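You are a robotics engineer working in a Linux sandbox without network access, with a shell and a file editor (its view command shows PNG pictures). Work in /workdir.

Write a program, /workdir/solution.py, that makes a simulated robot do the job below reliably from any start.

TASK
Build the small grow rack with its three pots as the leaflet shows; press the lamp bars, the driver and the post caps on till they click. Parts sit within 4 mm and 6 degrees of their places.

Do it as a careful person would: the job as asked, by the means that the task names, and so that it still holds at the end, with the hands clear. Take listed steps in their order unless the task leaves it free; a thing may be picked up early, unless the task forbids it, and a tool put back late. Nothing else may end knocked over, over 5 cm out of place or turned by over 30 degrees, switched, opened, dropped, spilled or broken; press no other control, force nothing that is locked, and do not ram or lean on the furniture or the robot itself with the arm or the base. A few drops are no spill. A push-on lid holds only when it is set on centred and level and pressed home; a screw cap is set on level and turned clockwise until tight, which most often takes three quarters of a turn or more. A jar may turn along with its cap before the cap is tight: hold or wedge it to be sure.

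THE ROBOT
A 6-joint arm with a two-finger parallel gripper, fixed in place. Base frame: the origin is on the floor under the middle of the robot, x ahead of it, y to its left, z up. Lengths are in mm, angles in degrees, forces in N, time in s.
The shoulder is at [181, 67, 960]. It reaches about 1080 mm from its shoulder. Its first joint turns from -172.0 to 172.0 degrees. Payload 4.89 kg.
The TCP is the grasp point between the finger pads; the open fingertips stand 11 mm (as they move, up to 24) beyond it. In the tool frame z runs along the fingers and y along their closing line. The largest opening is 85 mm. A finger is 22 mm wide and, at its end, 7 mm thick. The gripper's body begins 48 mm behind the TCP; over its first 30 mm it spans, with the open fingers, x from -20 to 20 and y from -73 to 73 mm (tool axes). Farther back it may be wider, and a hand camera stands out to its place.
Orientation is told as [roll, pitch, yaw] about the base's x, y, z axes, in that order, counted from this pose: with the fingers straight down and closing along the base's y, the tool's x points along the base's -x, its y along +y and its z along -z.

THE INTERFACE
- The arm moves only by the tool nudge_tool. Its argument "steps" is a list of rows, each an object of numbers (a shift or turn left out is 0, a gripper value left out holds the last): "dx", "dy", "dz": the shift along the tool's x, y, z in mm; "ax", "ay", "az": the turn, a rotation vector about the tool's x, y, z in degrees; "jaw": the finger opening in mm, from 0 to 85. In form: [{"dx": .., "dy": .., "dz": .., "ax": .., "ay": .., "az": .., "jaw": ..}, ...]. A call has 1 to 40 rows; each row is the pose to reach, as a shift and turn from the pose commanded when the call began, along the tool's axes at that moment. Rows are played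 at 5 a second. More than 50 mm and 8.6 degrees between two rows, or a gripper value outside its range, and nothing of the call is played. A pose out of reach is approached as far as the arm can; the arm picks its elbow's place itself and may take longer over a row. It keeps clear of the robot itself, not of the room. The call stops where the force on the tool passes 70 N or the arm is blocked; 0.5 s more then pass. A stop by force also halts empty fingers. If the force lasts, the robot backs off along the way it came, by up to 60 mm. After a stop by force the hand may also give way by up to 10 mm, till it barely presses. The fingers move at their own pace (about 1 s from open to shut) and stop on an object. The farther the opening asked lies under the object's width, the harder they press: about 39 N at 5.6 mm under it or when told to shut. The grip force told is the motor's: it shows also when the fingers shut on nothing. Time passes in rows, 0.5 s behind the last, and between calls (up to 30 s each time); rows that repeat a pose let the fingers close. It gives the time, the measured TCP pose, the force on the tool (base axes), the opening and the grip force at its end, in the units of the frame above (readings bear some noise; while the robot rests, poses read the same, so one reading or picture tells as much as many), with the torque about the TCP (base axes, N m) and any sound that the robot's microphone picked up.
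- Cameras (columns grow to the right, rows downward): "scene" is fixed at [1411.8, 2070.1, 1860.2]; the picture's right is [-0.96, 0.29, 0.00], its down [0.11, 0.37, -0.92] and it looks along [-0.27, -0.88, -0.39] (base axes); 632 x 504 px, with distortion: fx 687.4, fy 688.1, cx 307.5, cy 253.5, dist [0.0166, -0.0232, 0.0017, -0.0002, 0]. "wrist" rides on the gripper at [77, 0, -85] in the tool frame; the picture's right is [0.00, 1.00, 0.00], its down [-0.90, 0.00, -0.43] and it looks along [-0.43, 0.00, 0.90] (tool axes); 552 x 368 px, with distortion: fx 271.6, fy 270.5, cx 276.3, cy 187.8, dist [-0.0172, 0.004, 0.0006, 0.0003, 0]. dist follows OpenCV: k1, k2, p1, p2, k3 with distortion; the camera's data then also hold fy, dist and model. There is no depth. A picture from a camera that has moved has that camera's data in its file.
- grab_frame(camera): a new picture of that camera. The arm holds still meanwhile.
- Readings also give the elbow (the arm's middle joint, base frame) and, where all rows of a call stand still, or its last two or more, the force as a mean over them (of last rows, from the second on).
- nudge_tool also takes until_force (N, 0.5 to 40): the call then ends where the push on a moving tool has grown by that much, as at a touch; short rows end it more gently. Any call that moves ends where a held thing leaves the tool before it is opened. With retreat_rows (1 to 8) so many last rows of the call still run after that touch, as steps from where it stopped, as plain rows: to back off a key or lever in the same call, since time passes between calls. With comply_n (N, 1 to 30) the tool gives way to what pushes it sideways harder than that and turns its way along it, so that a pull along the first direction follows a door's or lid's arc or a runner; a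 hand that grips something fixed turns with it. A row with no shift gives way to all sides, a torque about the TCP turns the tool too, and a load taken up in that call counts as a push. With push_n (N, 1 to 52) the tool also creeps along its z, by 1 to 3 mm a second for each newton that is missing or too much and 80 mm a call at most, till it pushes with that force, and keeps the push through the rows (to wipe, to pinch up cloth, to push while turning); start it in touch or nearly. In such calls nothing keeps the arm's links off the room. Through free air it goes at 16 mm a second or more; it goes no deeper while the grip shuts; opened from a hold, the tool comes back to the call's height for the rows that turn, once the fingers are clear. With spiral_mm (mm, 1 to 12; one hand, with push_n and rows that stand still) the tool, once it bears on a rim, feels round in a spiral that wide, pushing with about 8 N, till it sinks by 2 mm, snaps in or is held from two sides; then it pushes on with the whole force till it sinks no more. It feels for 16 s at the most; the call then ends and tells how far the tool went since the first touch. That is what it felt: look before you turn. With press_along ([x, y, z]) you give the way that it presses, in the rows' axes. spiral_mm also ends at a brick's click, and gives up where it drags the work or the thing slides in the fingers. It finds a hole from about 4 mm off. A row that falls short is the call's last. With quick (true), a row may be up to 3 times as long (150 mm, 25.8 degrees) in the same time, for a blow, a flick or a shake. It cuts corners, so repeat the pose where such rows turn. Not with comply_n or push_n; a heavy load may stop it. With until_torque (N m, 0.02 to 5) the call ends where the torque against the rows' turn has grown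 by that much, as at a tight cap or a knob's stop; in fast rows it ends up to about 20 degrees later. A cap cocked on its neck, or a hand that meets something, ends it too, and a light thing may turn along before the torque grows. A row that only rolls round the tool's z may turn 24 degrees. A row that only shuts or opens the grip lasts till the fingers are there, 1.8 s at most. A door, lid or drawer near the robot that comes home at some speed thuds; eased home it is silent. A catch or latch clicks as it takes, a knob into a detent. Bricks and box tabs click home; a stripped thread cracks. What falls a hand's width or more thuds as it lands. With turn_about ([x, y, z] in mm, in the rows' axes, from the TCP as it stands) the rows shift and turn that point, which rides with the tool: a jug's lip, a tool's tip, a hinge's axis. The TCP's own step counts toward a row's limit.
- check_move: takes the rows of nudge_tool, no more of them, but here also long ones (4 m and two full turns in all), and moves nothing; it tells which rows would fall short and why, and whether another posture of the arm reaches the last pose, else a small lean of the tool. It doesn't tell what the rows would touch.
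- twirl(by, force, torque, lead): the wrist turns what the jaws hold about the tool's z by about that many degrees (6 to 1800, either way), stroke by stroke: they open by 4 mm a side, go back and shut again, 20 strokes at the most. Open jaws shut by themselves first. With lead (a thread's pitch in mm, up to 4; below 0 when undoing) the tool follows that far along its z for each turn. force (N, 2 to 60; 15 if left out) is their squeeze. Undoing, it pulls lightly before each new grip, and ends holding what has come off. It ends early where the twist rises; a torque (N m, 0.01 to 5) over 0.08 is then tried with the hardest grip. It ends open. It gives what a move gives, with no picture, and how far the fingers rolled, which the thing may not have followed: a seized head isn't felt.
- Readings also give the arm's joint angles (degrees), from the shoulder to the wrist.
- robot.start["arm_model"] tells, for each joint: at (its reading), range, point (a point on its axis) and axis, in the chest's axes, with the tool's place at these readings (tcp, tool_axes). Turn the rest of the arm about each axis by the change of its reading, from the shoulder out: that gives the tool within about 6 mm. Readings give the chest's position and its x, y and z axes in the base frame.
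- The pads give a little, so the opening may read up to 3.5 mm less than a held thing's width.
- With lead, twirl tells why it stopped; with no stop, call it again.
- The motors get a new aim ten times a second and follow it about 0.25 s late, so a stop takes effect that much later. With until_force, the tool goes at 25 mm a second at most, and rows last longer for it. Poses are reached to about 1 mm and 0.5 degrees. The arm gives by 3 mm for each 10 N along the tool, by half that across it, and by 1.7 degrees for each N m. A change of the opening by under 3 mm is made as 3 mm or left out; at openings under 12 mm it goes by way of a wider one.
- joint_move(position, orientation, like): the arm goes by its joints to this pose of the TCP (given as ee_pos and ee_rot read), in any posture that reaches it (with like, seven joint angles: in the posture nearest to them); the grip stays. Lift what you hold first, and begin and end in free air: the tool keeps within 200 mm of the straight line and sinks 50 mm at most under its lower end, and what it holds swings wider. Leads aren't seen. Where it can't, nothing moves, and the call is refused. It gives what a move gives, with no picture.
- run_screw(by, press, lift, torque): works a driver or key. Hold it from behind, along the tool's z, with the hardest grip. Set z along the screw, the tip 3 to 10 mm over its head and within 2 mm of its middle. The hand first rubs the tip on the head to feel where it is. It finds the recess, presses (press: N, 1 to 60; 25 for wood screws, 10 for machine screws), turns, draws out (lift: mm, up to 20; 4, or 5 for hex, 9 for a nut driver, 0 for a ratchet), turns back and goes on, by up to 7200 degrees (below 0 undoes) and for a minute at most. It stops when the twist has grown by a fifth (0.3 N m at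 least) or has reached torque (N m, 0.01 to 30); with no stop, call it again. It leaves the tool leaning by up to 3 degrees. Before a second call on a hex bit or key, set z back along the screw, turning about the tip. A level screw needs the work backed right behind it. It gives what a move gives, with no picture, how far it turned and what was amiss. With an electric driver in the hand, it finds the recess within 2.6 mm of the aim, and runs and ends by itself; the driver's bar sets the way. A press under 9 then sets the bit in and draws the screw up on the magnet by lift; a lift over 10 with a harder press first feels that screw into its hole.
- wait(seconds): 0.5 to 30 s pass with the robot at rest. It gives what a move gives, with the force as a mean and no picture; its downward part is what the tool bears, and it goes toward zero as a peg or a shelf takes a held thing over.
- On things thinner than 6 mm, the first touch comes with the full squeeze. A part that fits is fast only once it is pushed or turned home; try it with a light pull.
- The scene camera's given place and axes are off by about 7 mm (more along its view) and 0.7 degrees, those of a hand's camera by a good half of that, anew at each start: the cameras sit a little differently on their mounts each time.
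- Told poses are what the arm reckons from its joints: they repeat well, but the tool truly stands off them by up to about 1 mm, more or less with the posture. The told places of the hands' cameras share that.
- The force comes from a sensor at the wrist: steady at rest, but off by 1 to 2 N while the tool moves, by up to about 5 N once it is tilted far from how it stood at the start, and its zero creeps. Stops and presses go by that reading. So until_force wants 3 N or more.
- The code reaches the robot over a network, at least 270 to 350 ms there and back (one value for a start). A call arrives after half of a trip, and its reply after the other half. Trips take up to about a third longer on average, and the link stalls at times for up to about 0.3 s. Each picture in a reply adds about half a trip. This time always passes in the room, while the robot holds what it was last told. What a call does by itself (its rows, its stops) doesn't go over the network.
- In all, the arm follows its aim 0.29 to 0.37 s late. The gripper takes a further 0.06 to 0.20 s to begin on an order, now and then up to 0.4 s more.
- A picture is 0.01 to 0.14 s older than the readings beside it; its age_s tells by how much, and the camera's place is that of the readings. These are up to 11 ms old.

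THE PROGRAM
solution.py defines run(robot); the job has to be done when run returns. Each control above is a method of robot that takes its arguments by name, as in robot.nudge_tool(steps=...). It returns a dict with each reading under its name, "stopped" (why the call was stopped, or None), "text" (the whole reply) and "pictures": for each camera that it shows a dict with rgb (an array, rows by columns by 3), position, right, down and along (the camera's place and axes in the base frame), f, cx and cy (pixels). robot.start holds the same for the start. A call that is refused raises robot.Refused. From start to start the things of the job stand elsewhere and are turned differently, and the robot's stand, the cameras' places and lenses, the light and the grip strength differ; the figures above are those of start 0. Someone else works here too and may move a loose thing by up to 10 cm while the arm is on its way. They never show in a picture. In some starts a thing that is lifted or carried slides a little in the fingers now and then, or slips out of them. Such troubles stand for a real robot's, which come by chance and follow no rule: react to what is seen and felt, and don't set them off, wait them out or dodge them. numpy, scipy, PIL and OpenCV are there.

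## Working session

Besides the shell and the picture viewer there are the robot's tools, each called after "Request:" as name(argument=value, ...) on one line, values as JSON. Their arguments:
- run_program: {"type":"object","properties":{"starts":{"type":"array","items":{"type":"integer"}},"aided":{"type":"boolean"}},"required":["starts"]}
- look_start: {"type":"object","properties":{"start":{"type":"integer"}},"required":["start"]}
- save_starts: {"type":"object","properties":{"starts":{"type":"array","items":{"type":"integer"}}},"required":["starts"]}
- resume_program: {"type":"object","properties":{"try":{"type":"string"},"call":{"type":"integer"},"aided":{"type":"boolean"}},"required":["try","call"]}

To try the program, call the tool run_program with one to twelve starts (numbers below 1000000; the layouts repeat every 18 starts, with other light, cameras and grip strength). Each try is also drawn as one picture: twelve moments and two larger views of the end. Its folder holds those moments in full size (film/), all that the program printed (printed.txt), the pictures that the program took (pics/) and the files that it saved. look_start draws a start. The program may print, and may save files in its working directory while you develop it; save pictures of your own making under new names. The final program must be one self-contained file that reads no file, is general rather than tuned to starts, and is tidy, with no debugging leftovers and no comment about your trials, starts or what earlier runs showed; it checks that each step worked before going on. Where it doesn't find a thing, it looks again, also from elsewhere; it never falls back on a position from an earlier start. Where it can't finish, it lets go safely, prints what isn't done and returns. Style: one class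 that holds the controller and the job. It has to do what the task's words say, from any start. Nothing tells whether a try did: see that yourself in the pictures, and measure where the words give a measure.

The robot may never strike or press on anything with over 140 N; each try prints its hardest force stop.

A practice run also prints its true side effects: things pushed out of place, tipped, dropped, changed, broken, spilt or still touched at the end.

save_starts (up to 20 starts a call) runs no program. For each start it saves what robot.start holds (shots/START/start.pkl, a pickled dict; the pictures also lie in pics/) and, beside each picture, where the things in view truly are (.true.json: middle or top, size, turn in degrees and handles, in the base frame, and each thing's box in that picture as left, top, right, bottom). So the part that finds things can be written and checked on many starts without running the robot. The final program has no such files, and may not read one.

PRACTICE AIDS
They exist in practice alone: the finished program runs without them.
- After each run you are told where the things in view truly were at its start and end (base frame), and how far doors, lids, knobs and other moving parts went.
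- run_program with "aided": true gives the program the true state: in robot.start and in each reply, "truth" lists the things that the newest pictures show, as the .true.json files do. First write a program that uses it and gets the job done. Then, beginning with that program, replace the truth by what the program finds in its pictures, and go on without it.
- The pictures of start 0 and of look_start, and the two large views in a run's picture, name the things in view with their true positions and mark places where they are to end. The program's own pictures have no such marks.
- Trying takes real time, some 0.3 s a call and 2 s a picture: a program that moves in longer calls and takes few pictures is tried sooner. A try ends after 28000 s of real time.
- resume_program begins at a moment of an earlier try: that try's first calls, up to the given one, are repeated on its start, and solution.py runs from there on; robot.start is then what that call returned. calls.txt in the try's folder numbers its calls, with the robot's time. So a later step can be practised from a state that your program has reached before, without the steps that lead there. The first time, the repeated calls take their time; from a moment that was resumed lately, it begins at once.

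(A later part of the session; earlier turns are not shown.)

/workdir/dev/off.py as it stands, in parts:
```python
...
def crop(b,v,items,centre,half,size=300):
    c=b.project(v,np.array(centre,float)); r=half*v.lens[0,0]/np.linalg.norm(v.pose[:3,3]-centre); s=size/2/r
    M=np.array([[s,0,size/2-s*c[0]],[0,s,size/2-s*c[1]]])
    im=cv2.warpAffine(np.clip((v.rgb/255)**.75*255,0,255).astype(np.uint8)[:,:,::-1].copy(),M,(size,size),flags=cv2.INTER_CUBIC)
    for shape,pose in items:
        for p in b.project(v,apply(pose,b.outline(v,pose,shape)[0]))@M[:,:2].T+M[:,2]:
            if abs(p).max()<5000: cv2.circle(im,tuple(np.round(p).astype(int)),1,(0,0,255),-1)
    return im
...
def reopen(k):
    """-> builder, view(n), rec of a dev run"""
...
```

```bash
cd /workdir; for s in 118 122; do echo "--- $s"; awk '/===== bar/{n++} n>=1' runs/052_start$s/log.txt | grep -v "pic$\|^candidates\|^parts\|ORIENT\|^BASE" | grep "=====\|TROUBLE\|INSPECT\|PLAN\|DOWN\|PRESS\|STAGE\|FINGER\|heard\|stopped\|CHECK" | cut -c1-190 | head -34; done
```

```text
--- 118
===== bar [-0.6 36.7 164.0|0.0 0.0 -0.0]
INSPECT bar [-0.1 -129.9 7.2|0.0 0.0 -0.0]
PLAN 1.54 [-0.0 0.0 26.9|180.0 0.0 180.0] [-0.1 -129.9 7.2|-0.0 -0.0 180.0] [-0.6 36.7 164.0|-0.0 -0.0 180.0] 36 36
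  #395 t970.6 n13 {'until_force': 6} [-0.2 37.4 192.6|0.0 -0.0 -179.9] w 19.9 g 29.2 F [-0.1 -0.1  0.4] stopped in row 11: FORCE; 
DOWN bar [-0.2 -0.3 2.4|-0.1 0.1 0.0]
  #396 t973.6 n10 {'until_force': 14} [-0.2 37.7 192.6|0.0 -0.0 -179.9] w 19.9 g 28.7 F [-0.5 -0.8  0.6] stopped in row 10: FORCE; 
STAGE 14 4.37 False
  #397 t977.2 n13 {'until_force': 24} [-0.3 37.6 191.0|-0.2 -0.0 180.0] w 19.9 g 28.2 F [-0.1 -2.1 20.8] heard: snap
STAGE 24 2.77 True
PRESS bar [-0.1 -0.6 0.8|-0.3 0.1 -0.1] True
===== bar [-0.6 -35.3 164.0|0.0 0.0 -0.0]
INSPECT bar [-142.3 -186.8 4.4|0.0 -2.1 7.3]
PLAN 1.66 [-0.0 0.0 26.9|180.0 0.0 180.0] [-142.3 -186.8 4.4|0.0 -2.1 7.3] [-0.6 -35.3 164.0|-0.0 -0.0 180.0] 36 36
  #414 t1018.5 n32  [-144.2 -186.7 216.3|0.1 -2.1 7.5] w 0.0 g 23.2 F [0.4 0.1 0.3] heard: thud stopped in row 6: the held thing left the tool; the commanded pose is now the measured one
TROUBLE stopped in row 6: the held thing left the tool
===== bar [-0.6 -35.3 164.0|0.0 0.0 -0.0]
INSPECT bar [-144.4 -153.7 4.0|0.4 -2.1 15.7]
PLAN 1.64 [-0.0 0.0 26.9|180.0 0.0 180.0] [-144.4 -153.7 4.0|0.4 -2.1 15.7] [-0.6 -35.3 164.0|-0.0 -0.0 180.0] 36 36
  #448 t1102.1 n13 {'until_force': 6} [-0.1 -35.0 193.8|0.2 0.2 179.8] w 19.9 g 28.8 F [-0.4  0.2  0.6] stopped in row 12: FORCE; 
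DOWN bar [-0.7 0.2 1.4|0.1 0.3 -0.3]
  #449 t1105.0 n9 {'until_force': 14} [-0.8 -34.6 193.8|0.1 0.2 179.8] w 19.9 g 28.8 F [0.4 0.1 1. ] stopped in row 9: FORCE; 
STAGE 14 3.39 False
STAGE 24 3.29 False
STAGE 38 3.19 False
PRESS bar [0.3 -1.5 1.2|-0.4 -0.0 -0.3] False
CHECK bar [-0.6 -35.3 164.0|-0.0 -0.0 180.0] [-0.5 -34.3 164.1|-0.0 -0.0 -180.0] 0.77 [-0.5 -34.3 164.1|0.1 -0.1 -180.0] 0.77
  #461 t1141.3 n24 {'until_force': 14} [-0.6 -33.8 204.0|0.2 0.2 0.1] w 0.0 g 22.7 F [-0.4  0.4  1.3] stopped in row 22: FORCE; 
STAGE 14 6.4 False
  #462 t1145.1 n15 {'until_force': 24} [-0.7 -34.0 203.9|0.4 0.1 0.2] w 0.0 g 19.4 F [ 0.1 -0.6  3.5] stopped in row 15: FORCE; 
STAGE 24 6.3 False
STAGE 38 6.0 False
FINGER bar [-1.0 -33.4 203.6|179.2 -0.2 -179.8] False
  #466 t1159.4 n24 {'until_force': 14} [-76.9 -33.4 204.1|0.1 0.1 0.1] w 0.0 g 19.1 F [ 0.3 -0.8  1.3] stopped in row 23: FORCE; 
STAGE 14 6.2 False
--- 122
===== bar [-0.1 36.2 163.9|0.0 0.0 -0.2]
INSPECT bar [0.2 -130.0 7.3|0.0 0.0 -0.0]
PLAN 5.42 [-0.0 0.0 26.9|180.0 0.0 180.0] [0.2 -130.0 7.3|-0.0 -0.0 180.0] [-0.1 36.2 163.9|-0.0 -0.0 179.8] 26 36
  #398 t989.3 n13 {'until_force': 6} [0.1 36.8 192.6|0.2 -0.0 -180.0] w 20.0 g 41.4 F [ 0.6 -0.3  0.8] stopped in row 11: FORCE; 
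DOWN bar [0.3 0.2 2.0|-0.0 0.0 0.2]
  #399 t992.0 n9 {'until_force': 14} [0.1 37.2 192.6|0.2 -0.0 -180.0] w 20.0 g 41.9 F [ 0.7 -1.4  0.9] stopped in row 9: FORCE; 
STAGE 14 3.98 False
  #400 t995.6 n13 {'until_force': 24} [0.5 37.0 191.5|0.1 -0.0 -180.0] w 20.0 g 41.7 F [ 0.8 -1.7 21.6] heard: snap
STAGE 24 2.88 True
PRESS bar [-0.1 -0.0 0.9|-0.1 0.0 0.2] True
===== bar [-0.4 -35.8 163.9|0.0 0.0 -0.2]
INSPECT bar [-5.8 -167.1 7.4|0.0 0.0 0.2]
PLAN 1.54 [-0.0 0.0 26.9|180.0 0.0 180.0] [-5.8 -167.1 7.4|0.0 0.0 0.2] [-0.4 -35.8 163.9|-0.0 -0.0 179.8] 36 36
  #417 t1038.9 n37  [-5.8 -165.8 210.8|0.2 0.0 6.5] w 0.0 g 31.1 F [-0.1 -0.8 -0.4] heard: thud stopped in row 8: the held thing left the tool; the commanded pose is now the measured one
TROUBLE stopped in row 8: the held thing left the tool
===== bar [-0.4 -35.8 163.9|0.0 0.0 -0.2]
INSPECT bar [-2.6 -228.5 -0.3|16.9 -1.9 5.9]
PLAN 2.88 [-0.0 0.0 26.9|180.0 0.0 180.0] [-2.6 -228.5 -0.3|16.9 -1.9 5.9] [-0.4 -35.8 163.9|-0.0 -0.0 179.8] 36 36
  #451 t1125.4 n13 {'until_force': 6} [-0.6 -34.5 192.2|0.1 0.3 179.8] w 20.0 g 41.7 F [ 1.  -0.8  0.7] stopped in row 12: FORCE; 
DOWN bar [-0.1 -0.6 1.0|-0.1 0.3 -0.0]
  #452 t1128.0 n8 {'until_force': 14} [-0.5 -34.4 192.2|-0.1 0.3 179.9] w 20.0 g 41.6 F [ 0.5 -1.1  1.1] stopped in row 8: FORCE; 
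STAGE 14 3.0 False
STAGE 24 2.6 False
STAGE 38 2.2 False
PRESS bar [-0.1 -1.6 0.2|-0.7 0.2 -0.0] False
CHECK bar [-0.4 -35.8 163.9|-0.0 -0.0 179.8] [-0.9 -34.8 163.9|-0.0 -0.0 179.9] 0.78 [-0.9 -34.9 163.9|0.3 -0.1 179.9] 0.77
  #464 t1161.6 n23 {'until_force': 14} [-0.7 -34.3 204.2|-0.3 -0.0 -180.0] w 0.0 g 32.2 F [ 0.1 -0.7  1.5] stopped in row 22: FORCE; 
STAGE 14 5.9 False
  #465 t1165.4 n15 {'until_force': 24} [-0.6 -34.0 204.2|-0.3 -0.1 -180.0] w 0.0 g 32.0 F [ 0.2 -0.8  3.3] stopped in row 15: FORCE; 
STAGE 24 5.9 False
STAGE 38 5.5 False
FINGER bar [-0.9 -33.4 203.8|-179.3 0.1 -0.1] False
  #469 t1179.3 n23 {'until_force': 14} [-76.3 -33.5 204.1|-0.2 -0.1 179.9] w 0.0 g 31.6 F [ 0.1 -0.6  1.6] stopped in row 21: FORCE; 
STAGE 14 6.0 False
```

```bash
cd /workdir; export OMP_NUM_THREADS=1 OPENBLAS_NUM_THREADS=1; for s in 118 122; do awk '/===== bar/{n++} n>=3' runs/052_start$s/log.txt | grep -n "ORIENT\|heard\|GRIP\|pic$" | head -18 | cut -c1-260 | sed 's/^[0-9]*: *//' | tr '\n' ' ' ; echo; done; grep -c heard runs/052_start118/log.txt
```

```text
#433 pic #435 pic #437 pic ORIENT [-144.4 -153.7 4.0|0.4 -2.1 15.7] 0.94 -0.75 0.83 [-146.6 -146.5 9.5|74.5 -2.1 15.7] 0.72 0.9 0.66 [-144.9 -153.9 19.9|180.0 -2.1 15.8] 0.95 0.52 1.03 [-142.6 -161.4 13.8|-105.5 -2.1 15.7] 0.72 0.39 0.58 #440 pic #444 pic GRIP bar [-0.04  0.47 -1.17] [ 0.14 -0.27 -0.04] [0.99 0.95 0.88 0.87 0.87 0.88 0.88] #446 pic GRIP bar [0.01 0.41 0.94] [0.13 0.06 0.04] [0.96 0.92 0.84 0.84 0.84 0.84 0.85] #456 pic #458 pic #480 pic #482 pic #484 pic #486 pic #488 pic #490 pic #492 pic 
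#436 pic #438 pic #440 pic ORIENT [-2.6 -228.5 -0.3|16.9 -1.9 5.9] 0.86 -0.79 0.73 [-3.7 -223.5 9.2|91.9 -0.0 6.6] 0.52 0.67 0.62 [-2.6 -233.1 15.1|-163.2 -1.6 6.0] 0.73 0.66 0.8 [-1.9 -239.4 8.7|-88.1 -0.0 6.6] 0.52 0.67 0.62 #443 pic #447 pic GRIP bar [-0.05  0.61 -0.19] [ 0.19 -0.36  0.07] [1.   0.96 0.88 0.88 0.88 0.88 0.88] #449 pic GRIP bar [-0.    0.59  0.34] [ 0.18 -0.01  0.06] [0.97 0.92 0.83 0.84 0.86 0.86 0.85] #459 pic #461 pic #483 pic #485 pic #487 pic #489 pic #491 pic #493 pic #495 pic 
2
```

```bash
cd /workdir; export OMP_NUM_THREADS=1 OPENBLAS_NUM_THREADS=1; cat > tmp/c118.py <<'E'
exec(open('/workdir/dev/off.py').read())
ims=[]
for k,ns in (('052_start118',((437,(-144,-154,12),80),(458,(0,0,180),90))),('052_start122',((440,(-2,-228,8),80),(461,(0,0,180),90)))):
    b,view,R=reopen(k)
    for n,c,h in ns: ims.append(crop(b,view(n),[],c,h,380))
cv2.imwrite('tmp/a.png',np.hstack(ims))
E
python3 tmp/c118.py
```

```text
(no output)
```

View /workdir/tmp/a.png

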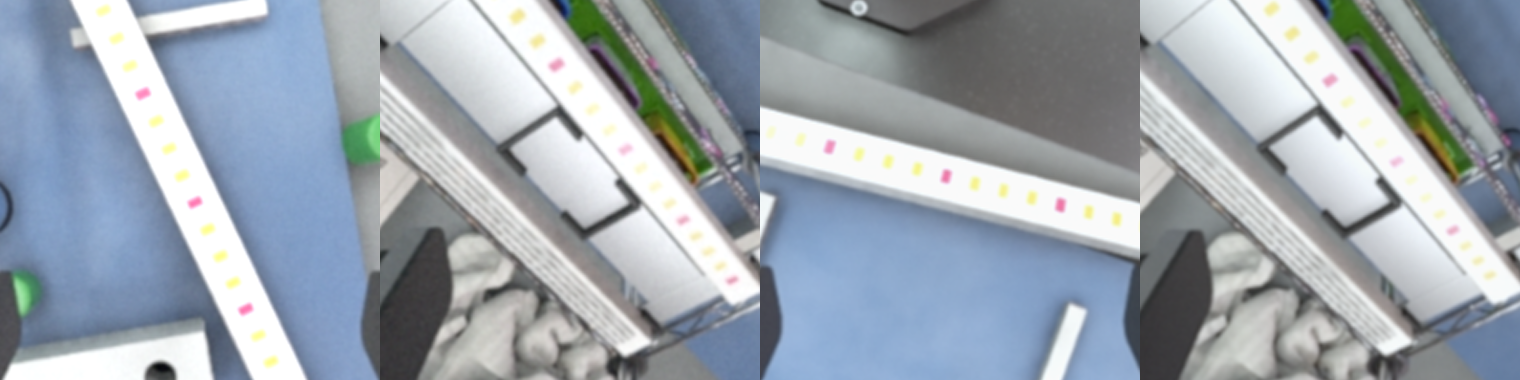

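```bash
cd /workdir; python3 - <<'E'
import glob,re
rows=[]
for f in sorted(glob.glob('runs/0[3-5]*/log.txt')):
    L=open(f).read().splitlines()
    for i,l in enumerate(L[:-1]):
        if l.startswith('ORIENT') and L[i+1].startswith('INSPECT bar'):
            o=re.findall(r'\[([^|]*)\|(\S+) [^\]]*\] (\S+) (\S+) (\S+)',l)
            if len(o)==4:
                up=[x for x in o if abs(float(x[1]))<45]; fl=[x for x in o if abs(float(x[1]))>135]
                best=max(o,key=lambda x:float(x[4]))
                if up and fl: rows.append((round(float(fl[0][4])-max(float(x[4]) for x in o if x is not fl[0]),2),f[5:-8],'up',up[0][2:4],'flip',fl[0][2:4],best[1]))
rows.sort(reverse=True); print(len(rows))
for r in rows[:22]:
    if 'start118' not in r[1] and 'start122' not in r[1] or r[0]<0.05: print(*r)
E
cat dev/job_bars.py | head -30
```

```text
356
0.2 042_start13 up ('0.95', '-0.85') flip ('0.91', '0.73') -179.7
0.19 042_start13 up ('0.96', '-0.85') flip ('0.91', '0.74') -179.3
0.19 042_start13 up ('0.95', '-0.86') flip ('0.91', '0.72') -179.6
0.19 042_start13 up ('0.95', '-0.86') flip ('0.9', '0.73') -179.2
0.19 042_start13 up ('0.95', '-0.85') flip ('0.9', '0.72') -179.9
0.0 052_start122 up ('0.78', '-0.8') flip ('0.57', '0.61') 0.1
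-0.02 052_start128 up ('0.98', '0.0') flip ('0.96', '0.0') 0.0
-0.02 052_start122 up ('0.79', '-0.71') flip ('0.59', '0.47') 0.1
-0.02 052_start122 up ('0.78', '-0.73') flip ('0.57', '0.56') 0.4
-0.02 052_start118 up ('0.77', '-0.76') flip ('0.55', '0.53') 0.4
-0.02 052_start118 up ('0.77', '-0.75') flip ('0.56', '0.51') 0.5
-0.02 051_start112 up ('0.97', '0.0') flip ('0.95', '0.0') 0.0
-0.02 035_start9 up ('0.97', '0.0') flip ('0.95', '0.0') 0.0
-0.03 052_start122 up ('0.78', '-0.72') flip ('0.57', '0.47') 0.1
-0.03 052_start118 up ('0.79', '-0.68') flip ('0.6', '0.43') 0.3
-0.03 052_start118 up ('0.77', '-0.75') flip ('0.55', '0.53') 0.4
-0.04 052_start122 up ('0.78', '-0.7') flip ('0.58', '0.45') 0.4
-0.04 052_start118 up ('0.78', '-0.68') flip ('0.57', '0.44') 0.6
-0.12 051_start108 up ('0.97', '0.04') flip ('0.96', '-0.67') 0.0
-0.13 047_start4 up ('0.96', '0.17') flip ('0.95', '-0.62') 0.0
def job(b, rec):
    """normal job, but before bar 1 one bar is laid against the other"""
    build_in = b.build_in; state = {}
    def build_in2(step):
        if step.name == 'bar' and not state:
            state['x'] = 1
            b.survey()
            a, c = sorted(b.loose('bar'), key=lambda p: -p.pose[1, 3])
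            b.inspect(c); b.inspect(a)
            plan = b.plan(a, b.takes(a.shape, a.pose, a.shape.grips, b.obstacles([a])), [a.pose], 30)
            b.pick(a, plan)
            rng = np.random.default_rng(int(rec.start['pictures']['wrist']['rgb'].sum()))
            goal = shift(c.pose[0, 3] - plan.end[0, 3] + rng.uniform(-6, 6), c.pose[1, 3] - plan.end[1, 3] + 21.5, 15) @ plan.end
            b.move(goal @ inverse(a.grip), step=8); b.held = None; b.set_jaw(30); b.move(shift(z=80) @ b.aim)
            raise b.Failed('bars together')
        return build_in(step)
    b.build_in = build_in2
    b.build()
```

```bash
cd /workdir && wc -l src/*.py && cat dev/build.sh && cat src/a_head.py
```

```text
  464 src/a_head.py
  273 src/b_motion.py
  204 src/c_vision.py
  124 src/d_setup.py
  257 src/e_find.py
  289 src/f_handle.py
  150 src/g_job.py
    4 src/z_run.py
 1765 total
#!/bin/bash
# dev/build.sh [final|jobfile]
cd /workdir
if [ "$1" = final ]; then cat src/[a-z]_*.py | grep -v '^ *dbg(' > solution.py
else cat src/[a-z]_*.py dev/tail.py ${1:-dev/job.py} > solution.py; fi
python3 -c "import solution"
"""Builds the small grow rack: tray, pots, posts, collars, lamp frame, lamp bars, driver and caps.

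Poses are 4 x 4 matrices in mm. A part's frame has its origin under its middle, x along its length
and z up. The rack's frame lies on the mat under the base shelf, x to the right as the robot sees it
and y away from the robot.
"""
from contextlib import suppress
from functools import lru_cache
from itertools import islice, product
from types import SimpleNamespace

import cv2
import numpy as np
from scipy.fft import fft2, ifft2
from scipy.ndimage import gaussian_filter, map_coordinates, maximum_filter
from scipy.spatial.transform import Rotation

X, Y, Z = np.eye(3)


def shift(x=0.0, y=0.0, z=0.0):
    pose = np.eye(4)
    pose[:3, 3] = x, y, z
    return pose


def turn(axis, degrees=1.0):
    pose = np.eye(4)
    pose[:3, :3] = cv2.Rodrigues(np.asarray(axis, float) * np.radians(degrees))[0]
    return pose


def inverse(pose):
    return np.linalg.inv(pose)


def apply(pose, points):
    return np.asarray(points, float) @ pose[:3, :3].T + pose[:3, 3]


def carry(pose, balls):
    """Moves rows of position and radius."""
    return np.c_[apply(pose, balls[:, :3]), balls[:, 3]]


def rotation_vector(pose):
    return Rotation.from_matrix(pose[:3, :3]).as_rotvec(degrees=True)


def cross(a, b):
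    return np.array([a[1] * b[2] - a[2] * b[1], a[2] * b[0] - a[0] * b[2], a[0] * b[1] - a[1] * b[0]])


def heading(vector):
    return np.degrees(np.arctan2(vector[1], vector[0]))


def angle(a, b):
    return np.degrees(np.arctan2(np.linalg.norm(cross(a, b)), np.dot(a, b)))


def ramp(value, low, high):
    return np.clip((value - low) / (high - low), 0, 1)


def box(x0, x1, y0, y1, z0, z1):
    return np.array([(x, y, z) for x in (x0, x1) for y in (y0, y1) for z in (z0, z1)], float)


def rounded(half_x, half_y, radius, z):
    """Points round a level rectangle with rounded corners, anticlockwise."""
    a = np.radians(np.arange(7.5, 360, 15))
    c, s = np.cos(a), np.sin(a)
    return np.c_[radius * c + np.sign(c) * (half_x - radius), radius * s + np.sign(s) * (half_y - radius),
                 np.full(len(a), float(z))]


def pillow(half_x, half_y, height, radius):
    """Points on a box that is rounded all over."""
    insets = [(radius * (1 - np.cos(a)), radius * (1 - np.sin(a))) for a in np.radians([0, 45, 90])]
    return np.vstack([rounded(half_x - side, half_y - side, radius - side, z)
                      for side, up in insets for z in (up, height - up)])


def lathe(*profile):
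    """Points on a round body, from (radius, height) pairs."""
    return np.vstack([rounded(r, r, r, z) for r, z in profile])


def edge(start, end, count, sign=0):
    """Samples of a straight edge as rows of point, direction and sign (1: its left side is the brighter)."""
    start, end = np.array(start, float), np.array(end, float)
    along = (np.arange(count)[:, None] + 0.5) / count
    direction = (end - start) / np.linalg.norm(end - start)
    return np.c_[start + along * (end - start), np.tile([*direction, sign], (count, 1))]


def circle(x, y, z, radius, sign=0, count=12):
    a = np.linspace(0, 2 * np.pi, count, endpoint=False)
    c, s, one = np.cos(a), np.sin(a), np.ones(count)
    return np.c_[x + radius * c, y + radius * s, z * one, -s, c, 0 * one, sign * one]


def tip_length(opening):
    """How far the fingertips stand beyond the TCP."""
    return 11 + 0.93 * (np.sqrt(57.15 ** 2 - (opening / 2 - 4.9) ** 2) - 43)


def finger_solids(opening):
    """Convex pieces of both fingers in the tool's frame."""
    tip, half = tip_length(opening), opening / 2
    pieces = [box(-11, 11, half, half + 7.5, tip - 38, tip),
              box(-7, 7, half + 7, half + 13.5, tip - 38, tip - 6),
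              np.vstack([box(-11, 11, half + 7, half + 8, tip - 38, tip - 16),
                         box(-14, 14, half + 2, half + 31, tip - 56, tip - 44)]),
              np.vstack([box(-20, 20, half + 1, half + 15, tip - 50, tip - 40), box(-20, 20, 5, 20, -85, -70)]),
              np.vstack([box(-14, 14, half + 18, half + 31, tip - 56, tip - 44), box(-14, 14, 30, 66, -90, -62)])]
    return pieces + [piece * [1, -1, 1] for piece in pieces]


def block(x0, x1, y0, y1, z0, z1, radius=0.0, pose=np.eye(4)):
    """An obstacle: a box with rounded upright edges, as (pose of its middle, half sizes, radius)."""
    low, high = np.minimum([x0, y0, z0], [x1, y1, z1]), np.maximum([x0, y0, z0], [x1, y1, z1])
    return pose @ shift(*(low + high) / 2), (high - low) / 2, radius


def disc(radius, z0, z1, x=0.0, y=0.0):
    return block(x - radius, x + radius, y - radius, y + radius, z0, z1, radius)


def skin(blocks):
    """Points all over some blocks, as rows of position and radius."""
    points = []
    for pose, half, radius in blocks:
        grid = np.meshgrid(*(np.linspace(-h, h, int(2 * h / 12) + 2) for h in half))
        grid = np.stack(grid, -1).reshape(-1, 3)
        grid = grid[(abs(grid) > half - 0.01).any(1)]
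        corner = np.maximum(abs(grid[:, :2]) - half[:2] + radius, 0)
        beyond = 1 - radius / np.maximum(np.linalg.norm(corner, axis=1, keepdims=True), radius + 1e-6)
        grid[:, :2] -= np.sign(grid[:, :2]) * corner * beyond
        points.append(apply(pose, grid))
    return np.pad(np.vstack(points), ((0, 0), (0, 1)))


@lru_cache(64)
def hand_balls(opening):
    """The fingers, the gripper and its camera as rows of position and radius in the tool's frame."""
    tip, half = tip_length(opening), opening / 2
    side = [(x, half + y, tip - z, 0) for x in (-11, -5.5, 0, 5.5, 11) for y in (0, 7.5) for z in (0, 7, 14, 22)]
    side += [(x, half + 3.7, tip - z, 0) for x in (-11, 11) for z in (2, 4.5, 9.5, 12, 16.5, 19)]
    side += [(x, half + 13.8, tip - z, 0) for x in (-7, 0, 7) for z in (5.5, 12, 19, 26)]
    side += [(x, half + y, tip - z, 8) for x in (-6, 6) for y, z in ((7, 33), (14, 42), (23, 51), (8, 50))]
    side += [(0, 22, -70, 20), (0, 46, -72, 20), (0, half / 2 + 32, tip - 68, 16), (80, 12, -98, 22)]
    side += [(-45, 12, -87, 8), (-45, 12, -103, 8), (-50, 13, -128, 11), (-50, 13, -148, 11)]
    middle = [(0, 0, -70, 20), (0, 0, -112, 42), (0, 0, -150, 46), (0, 0, -195, 46), (50, 0, -118, 22),
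              (-42, 0, -90, 11), (-48, 0, -132, 13)]
    return np.vstack([side, np.array(side) * [1, -1, 1, 1], middle])


def oblong(half_x, half_y, z, sign=0, share=1.0, pitch=4):
    """Samples of the middle share of the edges of a level rectangle, anticlockwise."""
    corners = np.array([(half_x, -half_y, z), (half_x, half_y, z), (-half_x, half_y, z), (-half_x, -half_y, z)])
    halves = (np.roll(corners, -1, 0) - corners) / 2
    return np.vstack([edge(a + half * (1 - share), a + half * (1 + share), int(2 * np.linalg.norm(half) / pitch), sign)
                      for a, half in zip(corners, halves)])


def stack(blocks):
    return [np.array(column) for column in zip(*blocks)]


def grips(width, low, tilts=(0, -8, 8, -16, 16, -24, 24), place=np.eye(4), cost=0.0):
    """Ways to take a part from its top and across y, at some tilts about y, with the pads down to the height low."""
    return [SimpleNamespace(width=width, cost=cost + abs(tilt) / 15, play=None, hover=10,
                            pose=place @ shift(z=low + 11 * abs(np.sin(np.radians(tilt)))) @ turn(Y, tilt) @ DOWN
                            @ shift(z=-tip_length(width))) for tilt in tilts]


def slanting_grips(width, height, bites, slants=(35, 45, 55), place=np.eye(4), cost=0.0):
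    """Ways to take a part so that it can be tipped about y, the fingertips a bite beyond a point on its axis."""
    return [SimpleNamespace(width=width, cost=cost + 3 + (bites[0] - bite) / 2, play=(0.8, 0.2, 1, 0.3, 1.5, 0.3),
                            pose=place @ shift(z=height) @ turn(Y, sign * slant) @ DOWN
                            @ shift(z=bite - tip_length(width)))
            for bite in bites for slant in slants for sign in ((1, -1) if slant % 180 else (1,))]


def attitudes(tilts, span=1, step=1):
    """For each angle that a part may be tipped over by, its orientations as it faces any way."""
    return [[turn(Z, yaw) @ turn(X, tilt) for yaw in range(0, span, step)] for tilt in tilts]


def face(middle, along, across, marked=False, contrast=0.15, dots=False):
    """A patch that is or isn't marked with ribs (or with coloured dots); along x across points out of the part."""
    a, b = np.meshgrid(np.linspace(-1, 1, 101), np.linspace(-1, 1, 15))
    normal = cross(along, across)
    return SimpleNamespace(points=middle + a[..., None] * along + b[..., None] * across, dots=dots,
                           normal=normal / np.linalg.norm(normal), sign=1 if marked else -1, contrast=contrast)


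def long_faces(half_x, half_y, height):
    """The ribbed top and the plain long sides of a box."""
    x, y, z, middle = half_x * X, (half_y - 3.5) * Y, (height / 2 - 3.5) * Z, height / 2 * Z
    return [face(2 * middle, x, y, True), face(middle - half_y * Y, x, z), face(middle + half_y * Y, x, -z)]


def make_shape(colour, solids, blocks, height, edges=(), turns=2, **more):
    """What the program knows of a kind of part.

    solids, edges, faces: what the camera sees of it; veil: what hides some of that; blocks: what the hand must avoid.
    turns: in so many turns about z it looks the same; rolls: turns about x that look nearly the same.
    area, attitudes: how much of its colour a small part shows (mm2) and how it may lie; plan: the edges of a long
    part as seen from above; sure: the share of its edges that must be seen.
    grips: for building it in; spare_grips: for moving or righting it; rests: tilts to leave it at, the best first.
    bridges: whether it stands steady across the mat's edge; slides, swings, play: how it may slip in the fingers.
    """
    points = skin(blocks)
    length = max(points[:, 0].max() - 15, 0)
    usual = dict(lids=(), faces=(), veil=None, plan_colour=None, area=None, sure=0.5, rolls=(), attitudes=[np.eye(4)],
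                 grips=[], spare_grips=[], rests=(0,), bridges=False,
                 slides=(-6, -3, 3, 6, 9), swings=(-12, 12), play=(0.3, 0.3, 0.5, 0.3, 0.5, 0.3),
                 core=np.linspace((-length, 0, height / 2), (length, 0, height / 2), 9))
    shape = SimpleNamespace(
        colour=colour, solids=solids, blocks=blocks, skin=points, hull=points[:, :3], height=height,
        size=np.ptp(points, axis=0).max(), middle=np.array([0, 0, height / 2]), edges=list(edges),
        turns=[turn(Z, 360 * k / turns) for k in range(turns)], **{**usual, **more})
    for grip in shape.grips + shape.spare_grips:
        x, _, z = apply(inverse(grip.pose), shape.hull).T
        grip.slant = angle(grip.pose[:3, 2], -Z)
        grip.hover = tip_length(grip.width) - z[abs(x) < 18].min() + 10
    return shape


def tray_shape():
    walls = [block(-112.5, 112.5, s * 40, s * 42.5, 0, 20) for s in (-1, 1)]
    walls += [block(s * 110, s * 112.5, -42.5, 42.5, 0, 20) for s in (-1, 1)]
    return make_shape("lime", [np.vstack([rounded(110.6, 40.3, 5, 0), rounded(112.5, 42.5, 5, 20)])],
                      walls + [block(-111, 111, -41, 41, 0, 4)], 20, plan=oblong(113, 43, 14), plan_colour="lime",
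                      sure=0.45, grips=grips(2.5, 6, place=shift(y=-41)) + grips(2.5, 6, place=shift(y=41)),
                      swings=(-6, 6), play=(0.5, 0.5, 2, 3, 2, 0.5))


def pot_shape(colour):
    plants = block(-21, 21, -21, 21, 48, 68)
    steps = [block(-half, half, -half, half, 10.5 * k, 10.5 * (k + 1), 4)
             for k, half in enumerate((22, 23.3, 24.6, 26))]
    return make_shape(colour, [np.vstack([rounded(21, 21, 4, 0), rounded(26, 26, 4, 42)])],
                      steps + [block(-25, 25, -25, 25, 42, 66, 4)], 42, turns=4, veil=stack([plants]),
                      lids=[(Z, oblong(24.4, 24.4, 42, -1, 0.85, 2))], area=(150, 9000), sure=0.2,
                      attitudes=attitudes([0], 90, 10) + attitudes([83.2], 360, 15), grips=grips(52, 22),
                      spare_grips=slanting_grips(52, 32, (14, 10), (35, 45, 55, 83, 110)), slides=DEEP_SLIDES)


def post_shape():
    return make_shape("chrome", [lathe((6, 0), (6, 174)), lathe((9, 133), (9, 136))],
                      [disc(6, 0, 174), disc(9, 133, 137)], 174, turns=24,
                      lids=[(Z, circle(0, 0, 174, 5.8, count=30)), (Z, circle(0, 0, 136, 9, count=40))],
                      core=np.linspace(40 * Z, 160 * Z, 9), plan=oblong(87, 4.5, 11), plan_colour="chrome",
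                      attitudes=[turn(Y, 88.7)], rolls=(180,),
                      faces=[face(z * Z + 6 * out, 4 * cross(Z, out), 7 * Z, z > 87)
                             for z in (134.5, 39.5) for out in (X, Y, -X, -Y)],
                      grips=grips(12, 141) + slanting_grips(12, 90, (-1, -2.5), (40, 45, 50)),
                      spare_grips=[grip for z in (90, 65, 115, 38, 155, 12)
                                   for grip in slanting_grips(12, z, (5, 2.5), (90, 70, 110), cost=abs(z - 90) / 40)],
                      rests=(88.7,),
                      slides=range(3, 31, 3), swings=(), play=(0.1, 0.1, 1, 0.05, 0.05, 0.05))


def collar_shape():
    return make_shape("black", [lathe((13.5, 0), (13.5, 3.5)), lathe((11.5, 3.5), (9.2, 20.7))],
                      [disc(13.5, 0, 3.5), disc(10.8, 3.5, 21)], 21, turns=24, area=(250, 1500), sure=0.45,
                      lids=[(Z, circle(0, 0, 20.7, 6.5, -1))],
                      attitudes=attitudes([0, 180]) + attitudes([30, 101.7], 360, 30), grips=grips(22, 5.5),
                      spare_grips=(slanting_grips(21, 13, (1, -1)) + slanting_grips(27, 2, (6, 4), (125, 135, 145))
                                   + slanting_grips(27, 2, (8,), (100, 180))),
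                      rests=(0, 101.7))


def frame_shape():
    solids, edges = [], []
    blocks = [block(-96, 96, -18.5, 18.5, 16, 19)]
    for s in (-1, 1):
        solids.append(box(30.8, 33.3, -18.3, 18.3, 19, 25) * [s, 1, 1])
        edges.append(edge((s * 114, -18, 19), (s * 114, 18, 19), 6))
        blocks += [block(s * 96, s * 114, -60, 60, 16, 25), block(s * 15, s * 33, -18.5, 18.5, 19, 25),
                   block(-135, 135, s * 60.3, s * 63.7, 2, 18), block(s * 133.3, s * 136.7, -62, 62, 2, 18)]
        for k in (-1, 1):
            solids += [wall * [s, k, 1] for wall in (
                box(15.2, 33.3, 15.8, 18.3, 19, 25), box(110.7, 113.2, 22.7, 49.3, 19, 25),
                box(97.2, 113.2, 46.8, 49.3, 19, 25), box(97.2, 113.2, 22.7, 25.2, 19, 25))]
            edges += [edge((s * 36, k * 18.5, 19), (s * 92, k * 18.5, 19), 12),
                      edge((s * 96, k * 22, 19), (s * 96, k * 56, 19), 6),
                      edge((s * 98, k * 60, 19), (s * 112, k * 60, 19), 3),
                      circle(s * 135, k * 62, 19, 13.8), circle(s * 135, k * 62, 19, 10.1)]
            blocks.append(disc(15, 0, 19, s * 135, k * 62))
    rails = [edge((-115, y, 19), (115, y, 19), 12) for y in (-62, 62)]
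    return make_shape("black", solids, blocks, 25, edges, plan=np.vstack(edges + rails), sure=0.4,
                      grips=grips(37, 3), spare_grips=grips(66.6, 19.3, range(-32, 33, 8), turn(Z, 90)), bridges=True,
                      swings=(-14, -6, 6, 14), play=(0.5, 0.3, 1, 0.5, 2, 0.3))


def bar_shape():
    sides = [shift(z=8) @ turn(X, roll) for roll in (90, -90)]
    lids = [(Z, oblong(109.8, 9.8, 15.2, 1))]
    for side in sides:
        rim = oblong(109.8, 7.8, 10, 1)
        lids.append((side[:3, 2], np.c_[apply(side, rim[:, :3]), rim[:, 3:6] @ side[:3, :3].T, rim[:, 6]]))
    off_centre = [grip for x in (-35, 35, -70, 70, -98, 98)
                  for width, place in ((20, np.eye(4)), (16, sides[0]), (16, sides[1]))
                  for grip in grips(width, 3, (0, -16, 16), shift(x) @ place, 4 + abs(x) / 25)]
    lamps = [face(0 * Z, 85 * X, -6.5 * Y, True, 0.2, True), face(16 * Z, 85 * X, 6.5 * Y, False, 0.2, True)]
    return make_shape("pale", [pillow(110, 10, 16, 1.1)], [block(-110, 110, -10, 10, 0, 16)], 16,
                      lids=lids, plan=oblong(110, 10.5, 16), plan_colour="white",
                      attitudes=[np.eye(4), turn(X, 90)], faces=long_faces(85, 10, 16) + lamps, rolls=(90, 180, 270),
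                      grips=grips(20, 3) + grips(20, 7.5, cost=1) + grips(20, 11.3, (0,), cost=4),
                      spare_grips=grips(16, 2.5, place=sides[0]) + grips(16, 2.5, place=sides[1]) + off_centre,
                      rests=(0, 40, -40), swings=(-6, 6), play=(0.3, 0.3, 1, 0.5, 1, 0.3))


def driver_shape():
    return make_shape("yellow", [pillow(30, 15, 28, 2.6)], [block(-30, 30, -15, 15, 0, 28)], 28, area=(700, 6000),
                      attitudes=attitudes([0], 180, 10) + [[turn(Z, yaw) @ turn(Y, 90) for yaw in range(0, 90, 10)]],
                      faces=long_faces(24, 15, 28) + [face(0 * Z, 24 * X, -11.5 * Y)], rolls=(90, 180, 270),
                      grips=grips(60, 8, place=turn(Z, 90)) + grips(30, 9) + grips(30, 17.5, cost=2),
                      spare_grips=(slanting_grips(60, 14, (4, 1), (35, 45, 55, 90, 125, 135, 145, 180), turn(Z, 90))
                                   + slanting_grips(30, 14, (3,), (35, 45, 55, 90))
                                   + slanting_grips(28, 0, (5,), (0, 180), shift(z=14) @ turn(X, 90))),
                      rests=(0, 90, -90), slides=DEEP_SLIDES)


def cap_shape():
    return make_shape("green", [lathe((9.8, 0), (9.8, 15.8), (8.3, 17.3))], [disc(10, 0, 17)], 17, turns=24,
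                      area=(120, 1100), attitudes=attitudes([0]) + attitudes([30], 360, 30) + attitudes([90], 180, 20),
                      faces=[face(0 * Z, 2 * X, -8 * Y, True, 0.35), face(17.3 * Z, 2 * X, 8 * Y, False, 0.35)],
                      rolls=(180,), grips=grips(19.6, 3),
                      spare_grips=(slanting_grips(19.6, 8.6, (1, -0.5, -2), (35, 45, 55, 125, 135, 145))
                                   + slanting_grips(19.6, 12, (-1,), (45, 55))
                                   + slanting_grips(19.6, 8.6, (5.5,), (180,))
                                   + [grip for z in (8.6, 4.6, 12.6) for grip in slanting_grips(19.6, z, (5.5,), (90,))]
                                   + slanting_grips(17.3, 0, (6, 3), (0,), shift(z=8.6) @ turn(X, 90))
                                   + slanting_grips(17.3, 0, (6, 3), (0,), shift(z=8.6) @ turn(X, -90))),
                      rests=(0, 90))


def base_shape():
    corners = np.array([(122.4, -59, 24), (122.4, 59, 24), (-122.4, 59, 24), (-122.4, -59, 24)])
    edges = [edge(0.9 * a + 0.1 * b, 0.1 * a + 0.9 * b, 20, 1) for a, b in zip(corners, np.roll(corners, -1, 0))]
    blocks = [block(-137, 137, -64, 64, 0, 24)]
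    for x, y in SOCKETS:
        edges += [circle(x, y, 32.3, 11.8), circle(x, y, 30.2, 6.4, -1)]
        blocks.append(disc(12.5, 0, 32.5, x, y))
    return make_shape("white", [], blocks, 24, edges)


DOWN = turn(Y, 180)
DEEP_SLIDES = (-6, -3, 4, 8, 12, 16)
SOCKETS = ((135, 62), (135, -62), (-135, 62), (-135, -62))
HOLDER = ((-215, -130), (-215, -65), (-215, 0), (-215, 65))
MAT = (-437, 445, -223, 107)
BENCH = (-760, 720, -262, 440)
PLAN = (-760, 720, -310, 330)
BENCH_LEVEL = -8
CEILING = 400
PAN_RANGE = (-106, 30)
# Where to try a part that doesn't go in (x, y), and how much higher than expected it may then sit.
PROBES = ((0, 0, 0), (0, 0, 1.5), (0, 2.2, 0), (0, -2.2, 0), (2.2, 0, 0), (-2.2, 0, 0), (0, 0, 2.5))
ATTEMPTS = 7
USUAL_MAT_HEIGHT = 748
MAT_COLOUR = np.array([95, 122, 160])

# Soft limits (none, full, full, none) of hue, saturation and value, once the mat has MAT_COLOUR.
COLOURS = {
    "lime": ((88, 93, 108, 116), (0.55, 0.75, 2, 3), (30, 50, 999, 1000)),
    "green": ((108, 116, 148, 165), (0.25, 0.38, 0.8, 0.9), (25, 45, 999, 1000)),
    "yellow": ((36, 41, 62, 68), (0.4, 0.58, 2, 3), (60, 90, 999, 1000)),
    "orange": ((-15, -3, 34, 40), (0.15, 0.35, 2, 3), (45, 70, 999, 1000)),
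    "purple": ((255, 268, 296, 310), (0.3, 0.42, 2, 3), (25, 40, 999, 1000)),
    "blue": ((216, 220, 240, 250), (0.55, 0.68, 2, 3), (25, 40, 999, 1000)),
    "black": (None, (-2, -1, 0.55, 0.75), (-2, -1, 55, 135)),
    "white": (None, (-2, -1, 0.12, 0.25), (135, 215, 999, 1000)),
    "pale": (None, (-2, -1, 0.2, 0.32), (70, 110, 999, 1000)),
    "mat": ((195, 205, 222, 232), (0.15, 0.25, 0.55, 0.65), (45, 70, 999, 1000)),
}

SHAPES = {"base": base_shape(), "tray": tray_shape(), "kale pot": pot_shape("orange"),
          "shiso pot": pot_shape("purple"), "radish pot": pot_shape("blue"), "post": post_shape(),
          "collar": collar_shape(), "frame": frame_shape(), "bar": bar_shape(), "driver": driver_shape(),
          "cap": cap_shape()}
PARTS = {"frame": 1, "tray": 1, "kale pot": 1, "shiso pot": 1, "radish pot": 1, "bar": 2, "driver": 1, "collar": 4,
         "cap": 4, "post": 4}

HOLDER_LOOK = ((-215, -35, 70), 340, 160, 30)
# Where to look (x, y, heading of the look) for parts that the first survey has missed.
FURTHER_LOOKS = (((330, -80, 170), (130, 110, 160), (-130, 110, 160), (-330, -80, 10)),
                 ((-170, 90, 20), (0, -200, 0), (170, 90, 20), (520, -60, 20), (-520, -60, 160)))

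# The area that a post may fall into, and the looks at it that later pictures are compared with.
WATCHED = (-400, 300, -262, 240)
WATCHING_LOOKS = [((x, y, 0), 330, azimuth, slant) for x, y, azimuth, slant in (
    (-170, -110, 90, 15), (-150, 0, 140, 20), (-60, 110, 160, 20), (40, -90, 90, 15), (0, 120, 20, 20),
    (-170, 90, 60, 25))]

# What stands fast round the rack: bench, mat, post holder, the two rests of the lamp bars, wall shelf.
STATION = ([block(*BENCH, -50, BENCH_LEVEL), block(*MAT, -20, 0), block(-230, -200, -152, 87, 0, 25)]
           + [block(x - 4, x + 4, -200, -114.5, 0, 7) for x in (-70, 70)]
           + [block(-900, 900, 30, 500, 610, 700)])
FINISHED_RACK = [block(-150, 150, -77, 77, 0, 200)]
# Where parts may stand as long as they haven't been seen.
UNCHARTED = [block(*BENCH[:2], BENCH[2], -80, 0, 75), block(170, 720, -80, 130, 0, 75),
             block(-760, -170, -80, 130, 0, 75), block(-230, -200, -145, 80, 0, 185)]


def step(name, carrier, place, entry, clicks=False):
    """A step of the leaflet: a kind of part, the step whose part carries it, and its place on that part.

    entry is the height over its place at which the part may meet a rim.
    """
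    return SimpleNamespace(name=name, carrier=carrier, place=place, entry=entry, clicks=clicks)


LEAFLET = {
    "tray": step("tray", "base", shift(z=24), 6),
    "kale pot": step("kale pot", "tray", shift(-74, 0, 4), 20),
    "shiso pot": step("shiso pot", "tray", shift(0, 0, 4), 20),
    "radish pot": step("radish pot", "tray", shift(74, 0, 4), 20),
    **{f"post {k + 1}": step("post", "base", shift(x, y, 6), 27) for k, (x, y) in enumerate(SOCKETS)},
    **{f"collar {k + 1}": step("collar", f"post {k + 1}", shift(z=137), 38) for k in range(4)},
    "frame": step("frame", "base", shift(z=145.5), 35),
    **{f"bar {k + 1}": step("bar", "frame", shift(0, y, 19), 6, True) for k, y in enumerate((36, -36))},
    "driver": step("driver", "frame", shift(z=19), 6, True),
    **{f"cap {k + 1}": step("cap", "frame", shift(x, y, 24.5), 10.5, True) for k, (x, y) in enumerate(SOCKETS)},
}


class RackBuilder:
    """The controller and the job."""

    Failed = type("Failed", (Exception,), {})
    MISHAPS = Failed, ValueError, cv2.error

    def __init__(self, robot):
        self.robot = robot
        self.reading = robot.start
        self.world = np.eye(4)
        self.commanded = self.tool
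        self.jaw = 85.0
        self.clicked = False
        self.doubt = 1.0
        self.parts = []
        self.base = self.add_part("base", np.eye(4), built_in=True)
        self.done = {"base": self.base}
        self.uncharted = UNCHARTED
        self.background = [block(*BENCH[:2], 130, 440, 0, 250)]
        self.held = None
        self.strictness = 1.0
        self.reference = []
        self.phantoms = []
        self.snags = []
        self.gain = np.ones(3)
        self.mount_error = np.eye(4)
        self.finger_margin = 25
        picture = robot.start["pictures"]["wrist"]
        self.mount = inverse(self.tool) @ self.camera_pose(picture)
        self.links = self.measure_arm(robot.start["arm_model"], robot.start["chest position"])
```

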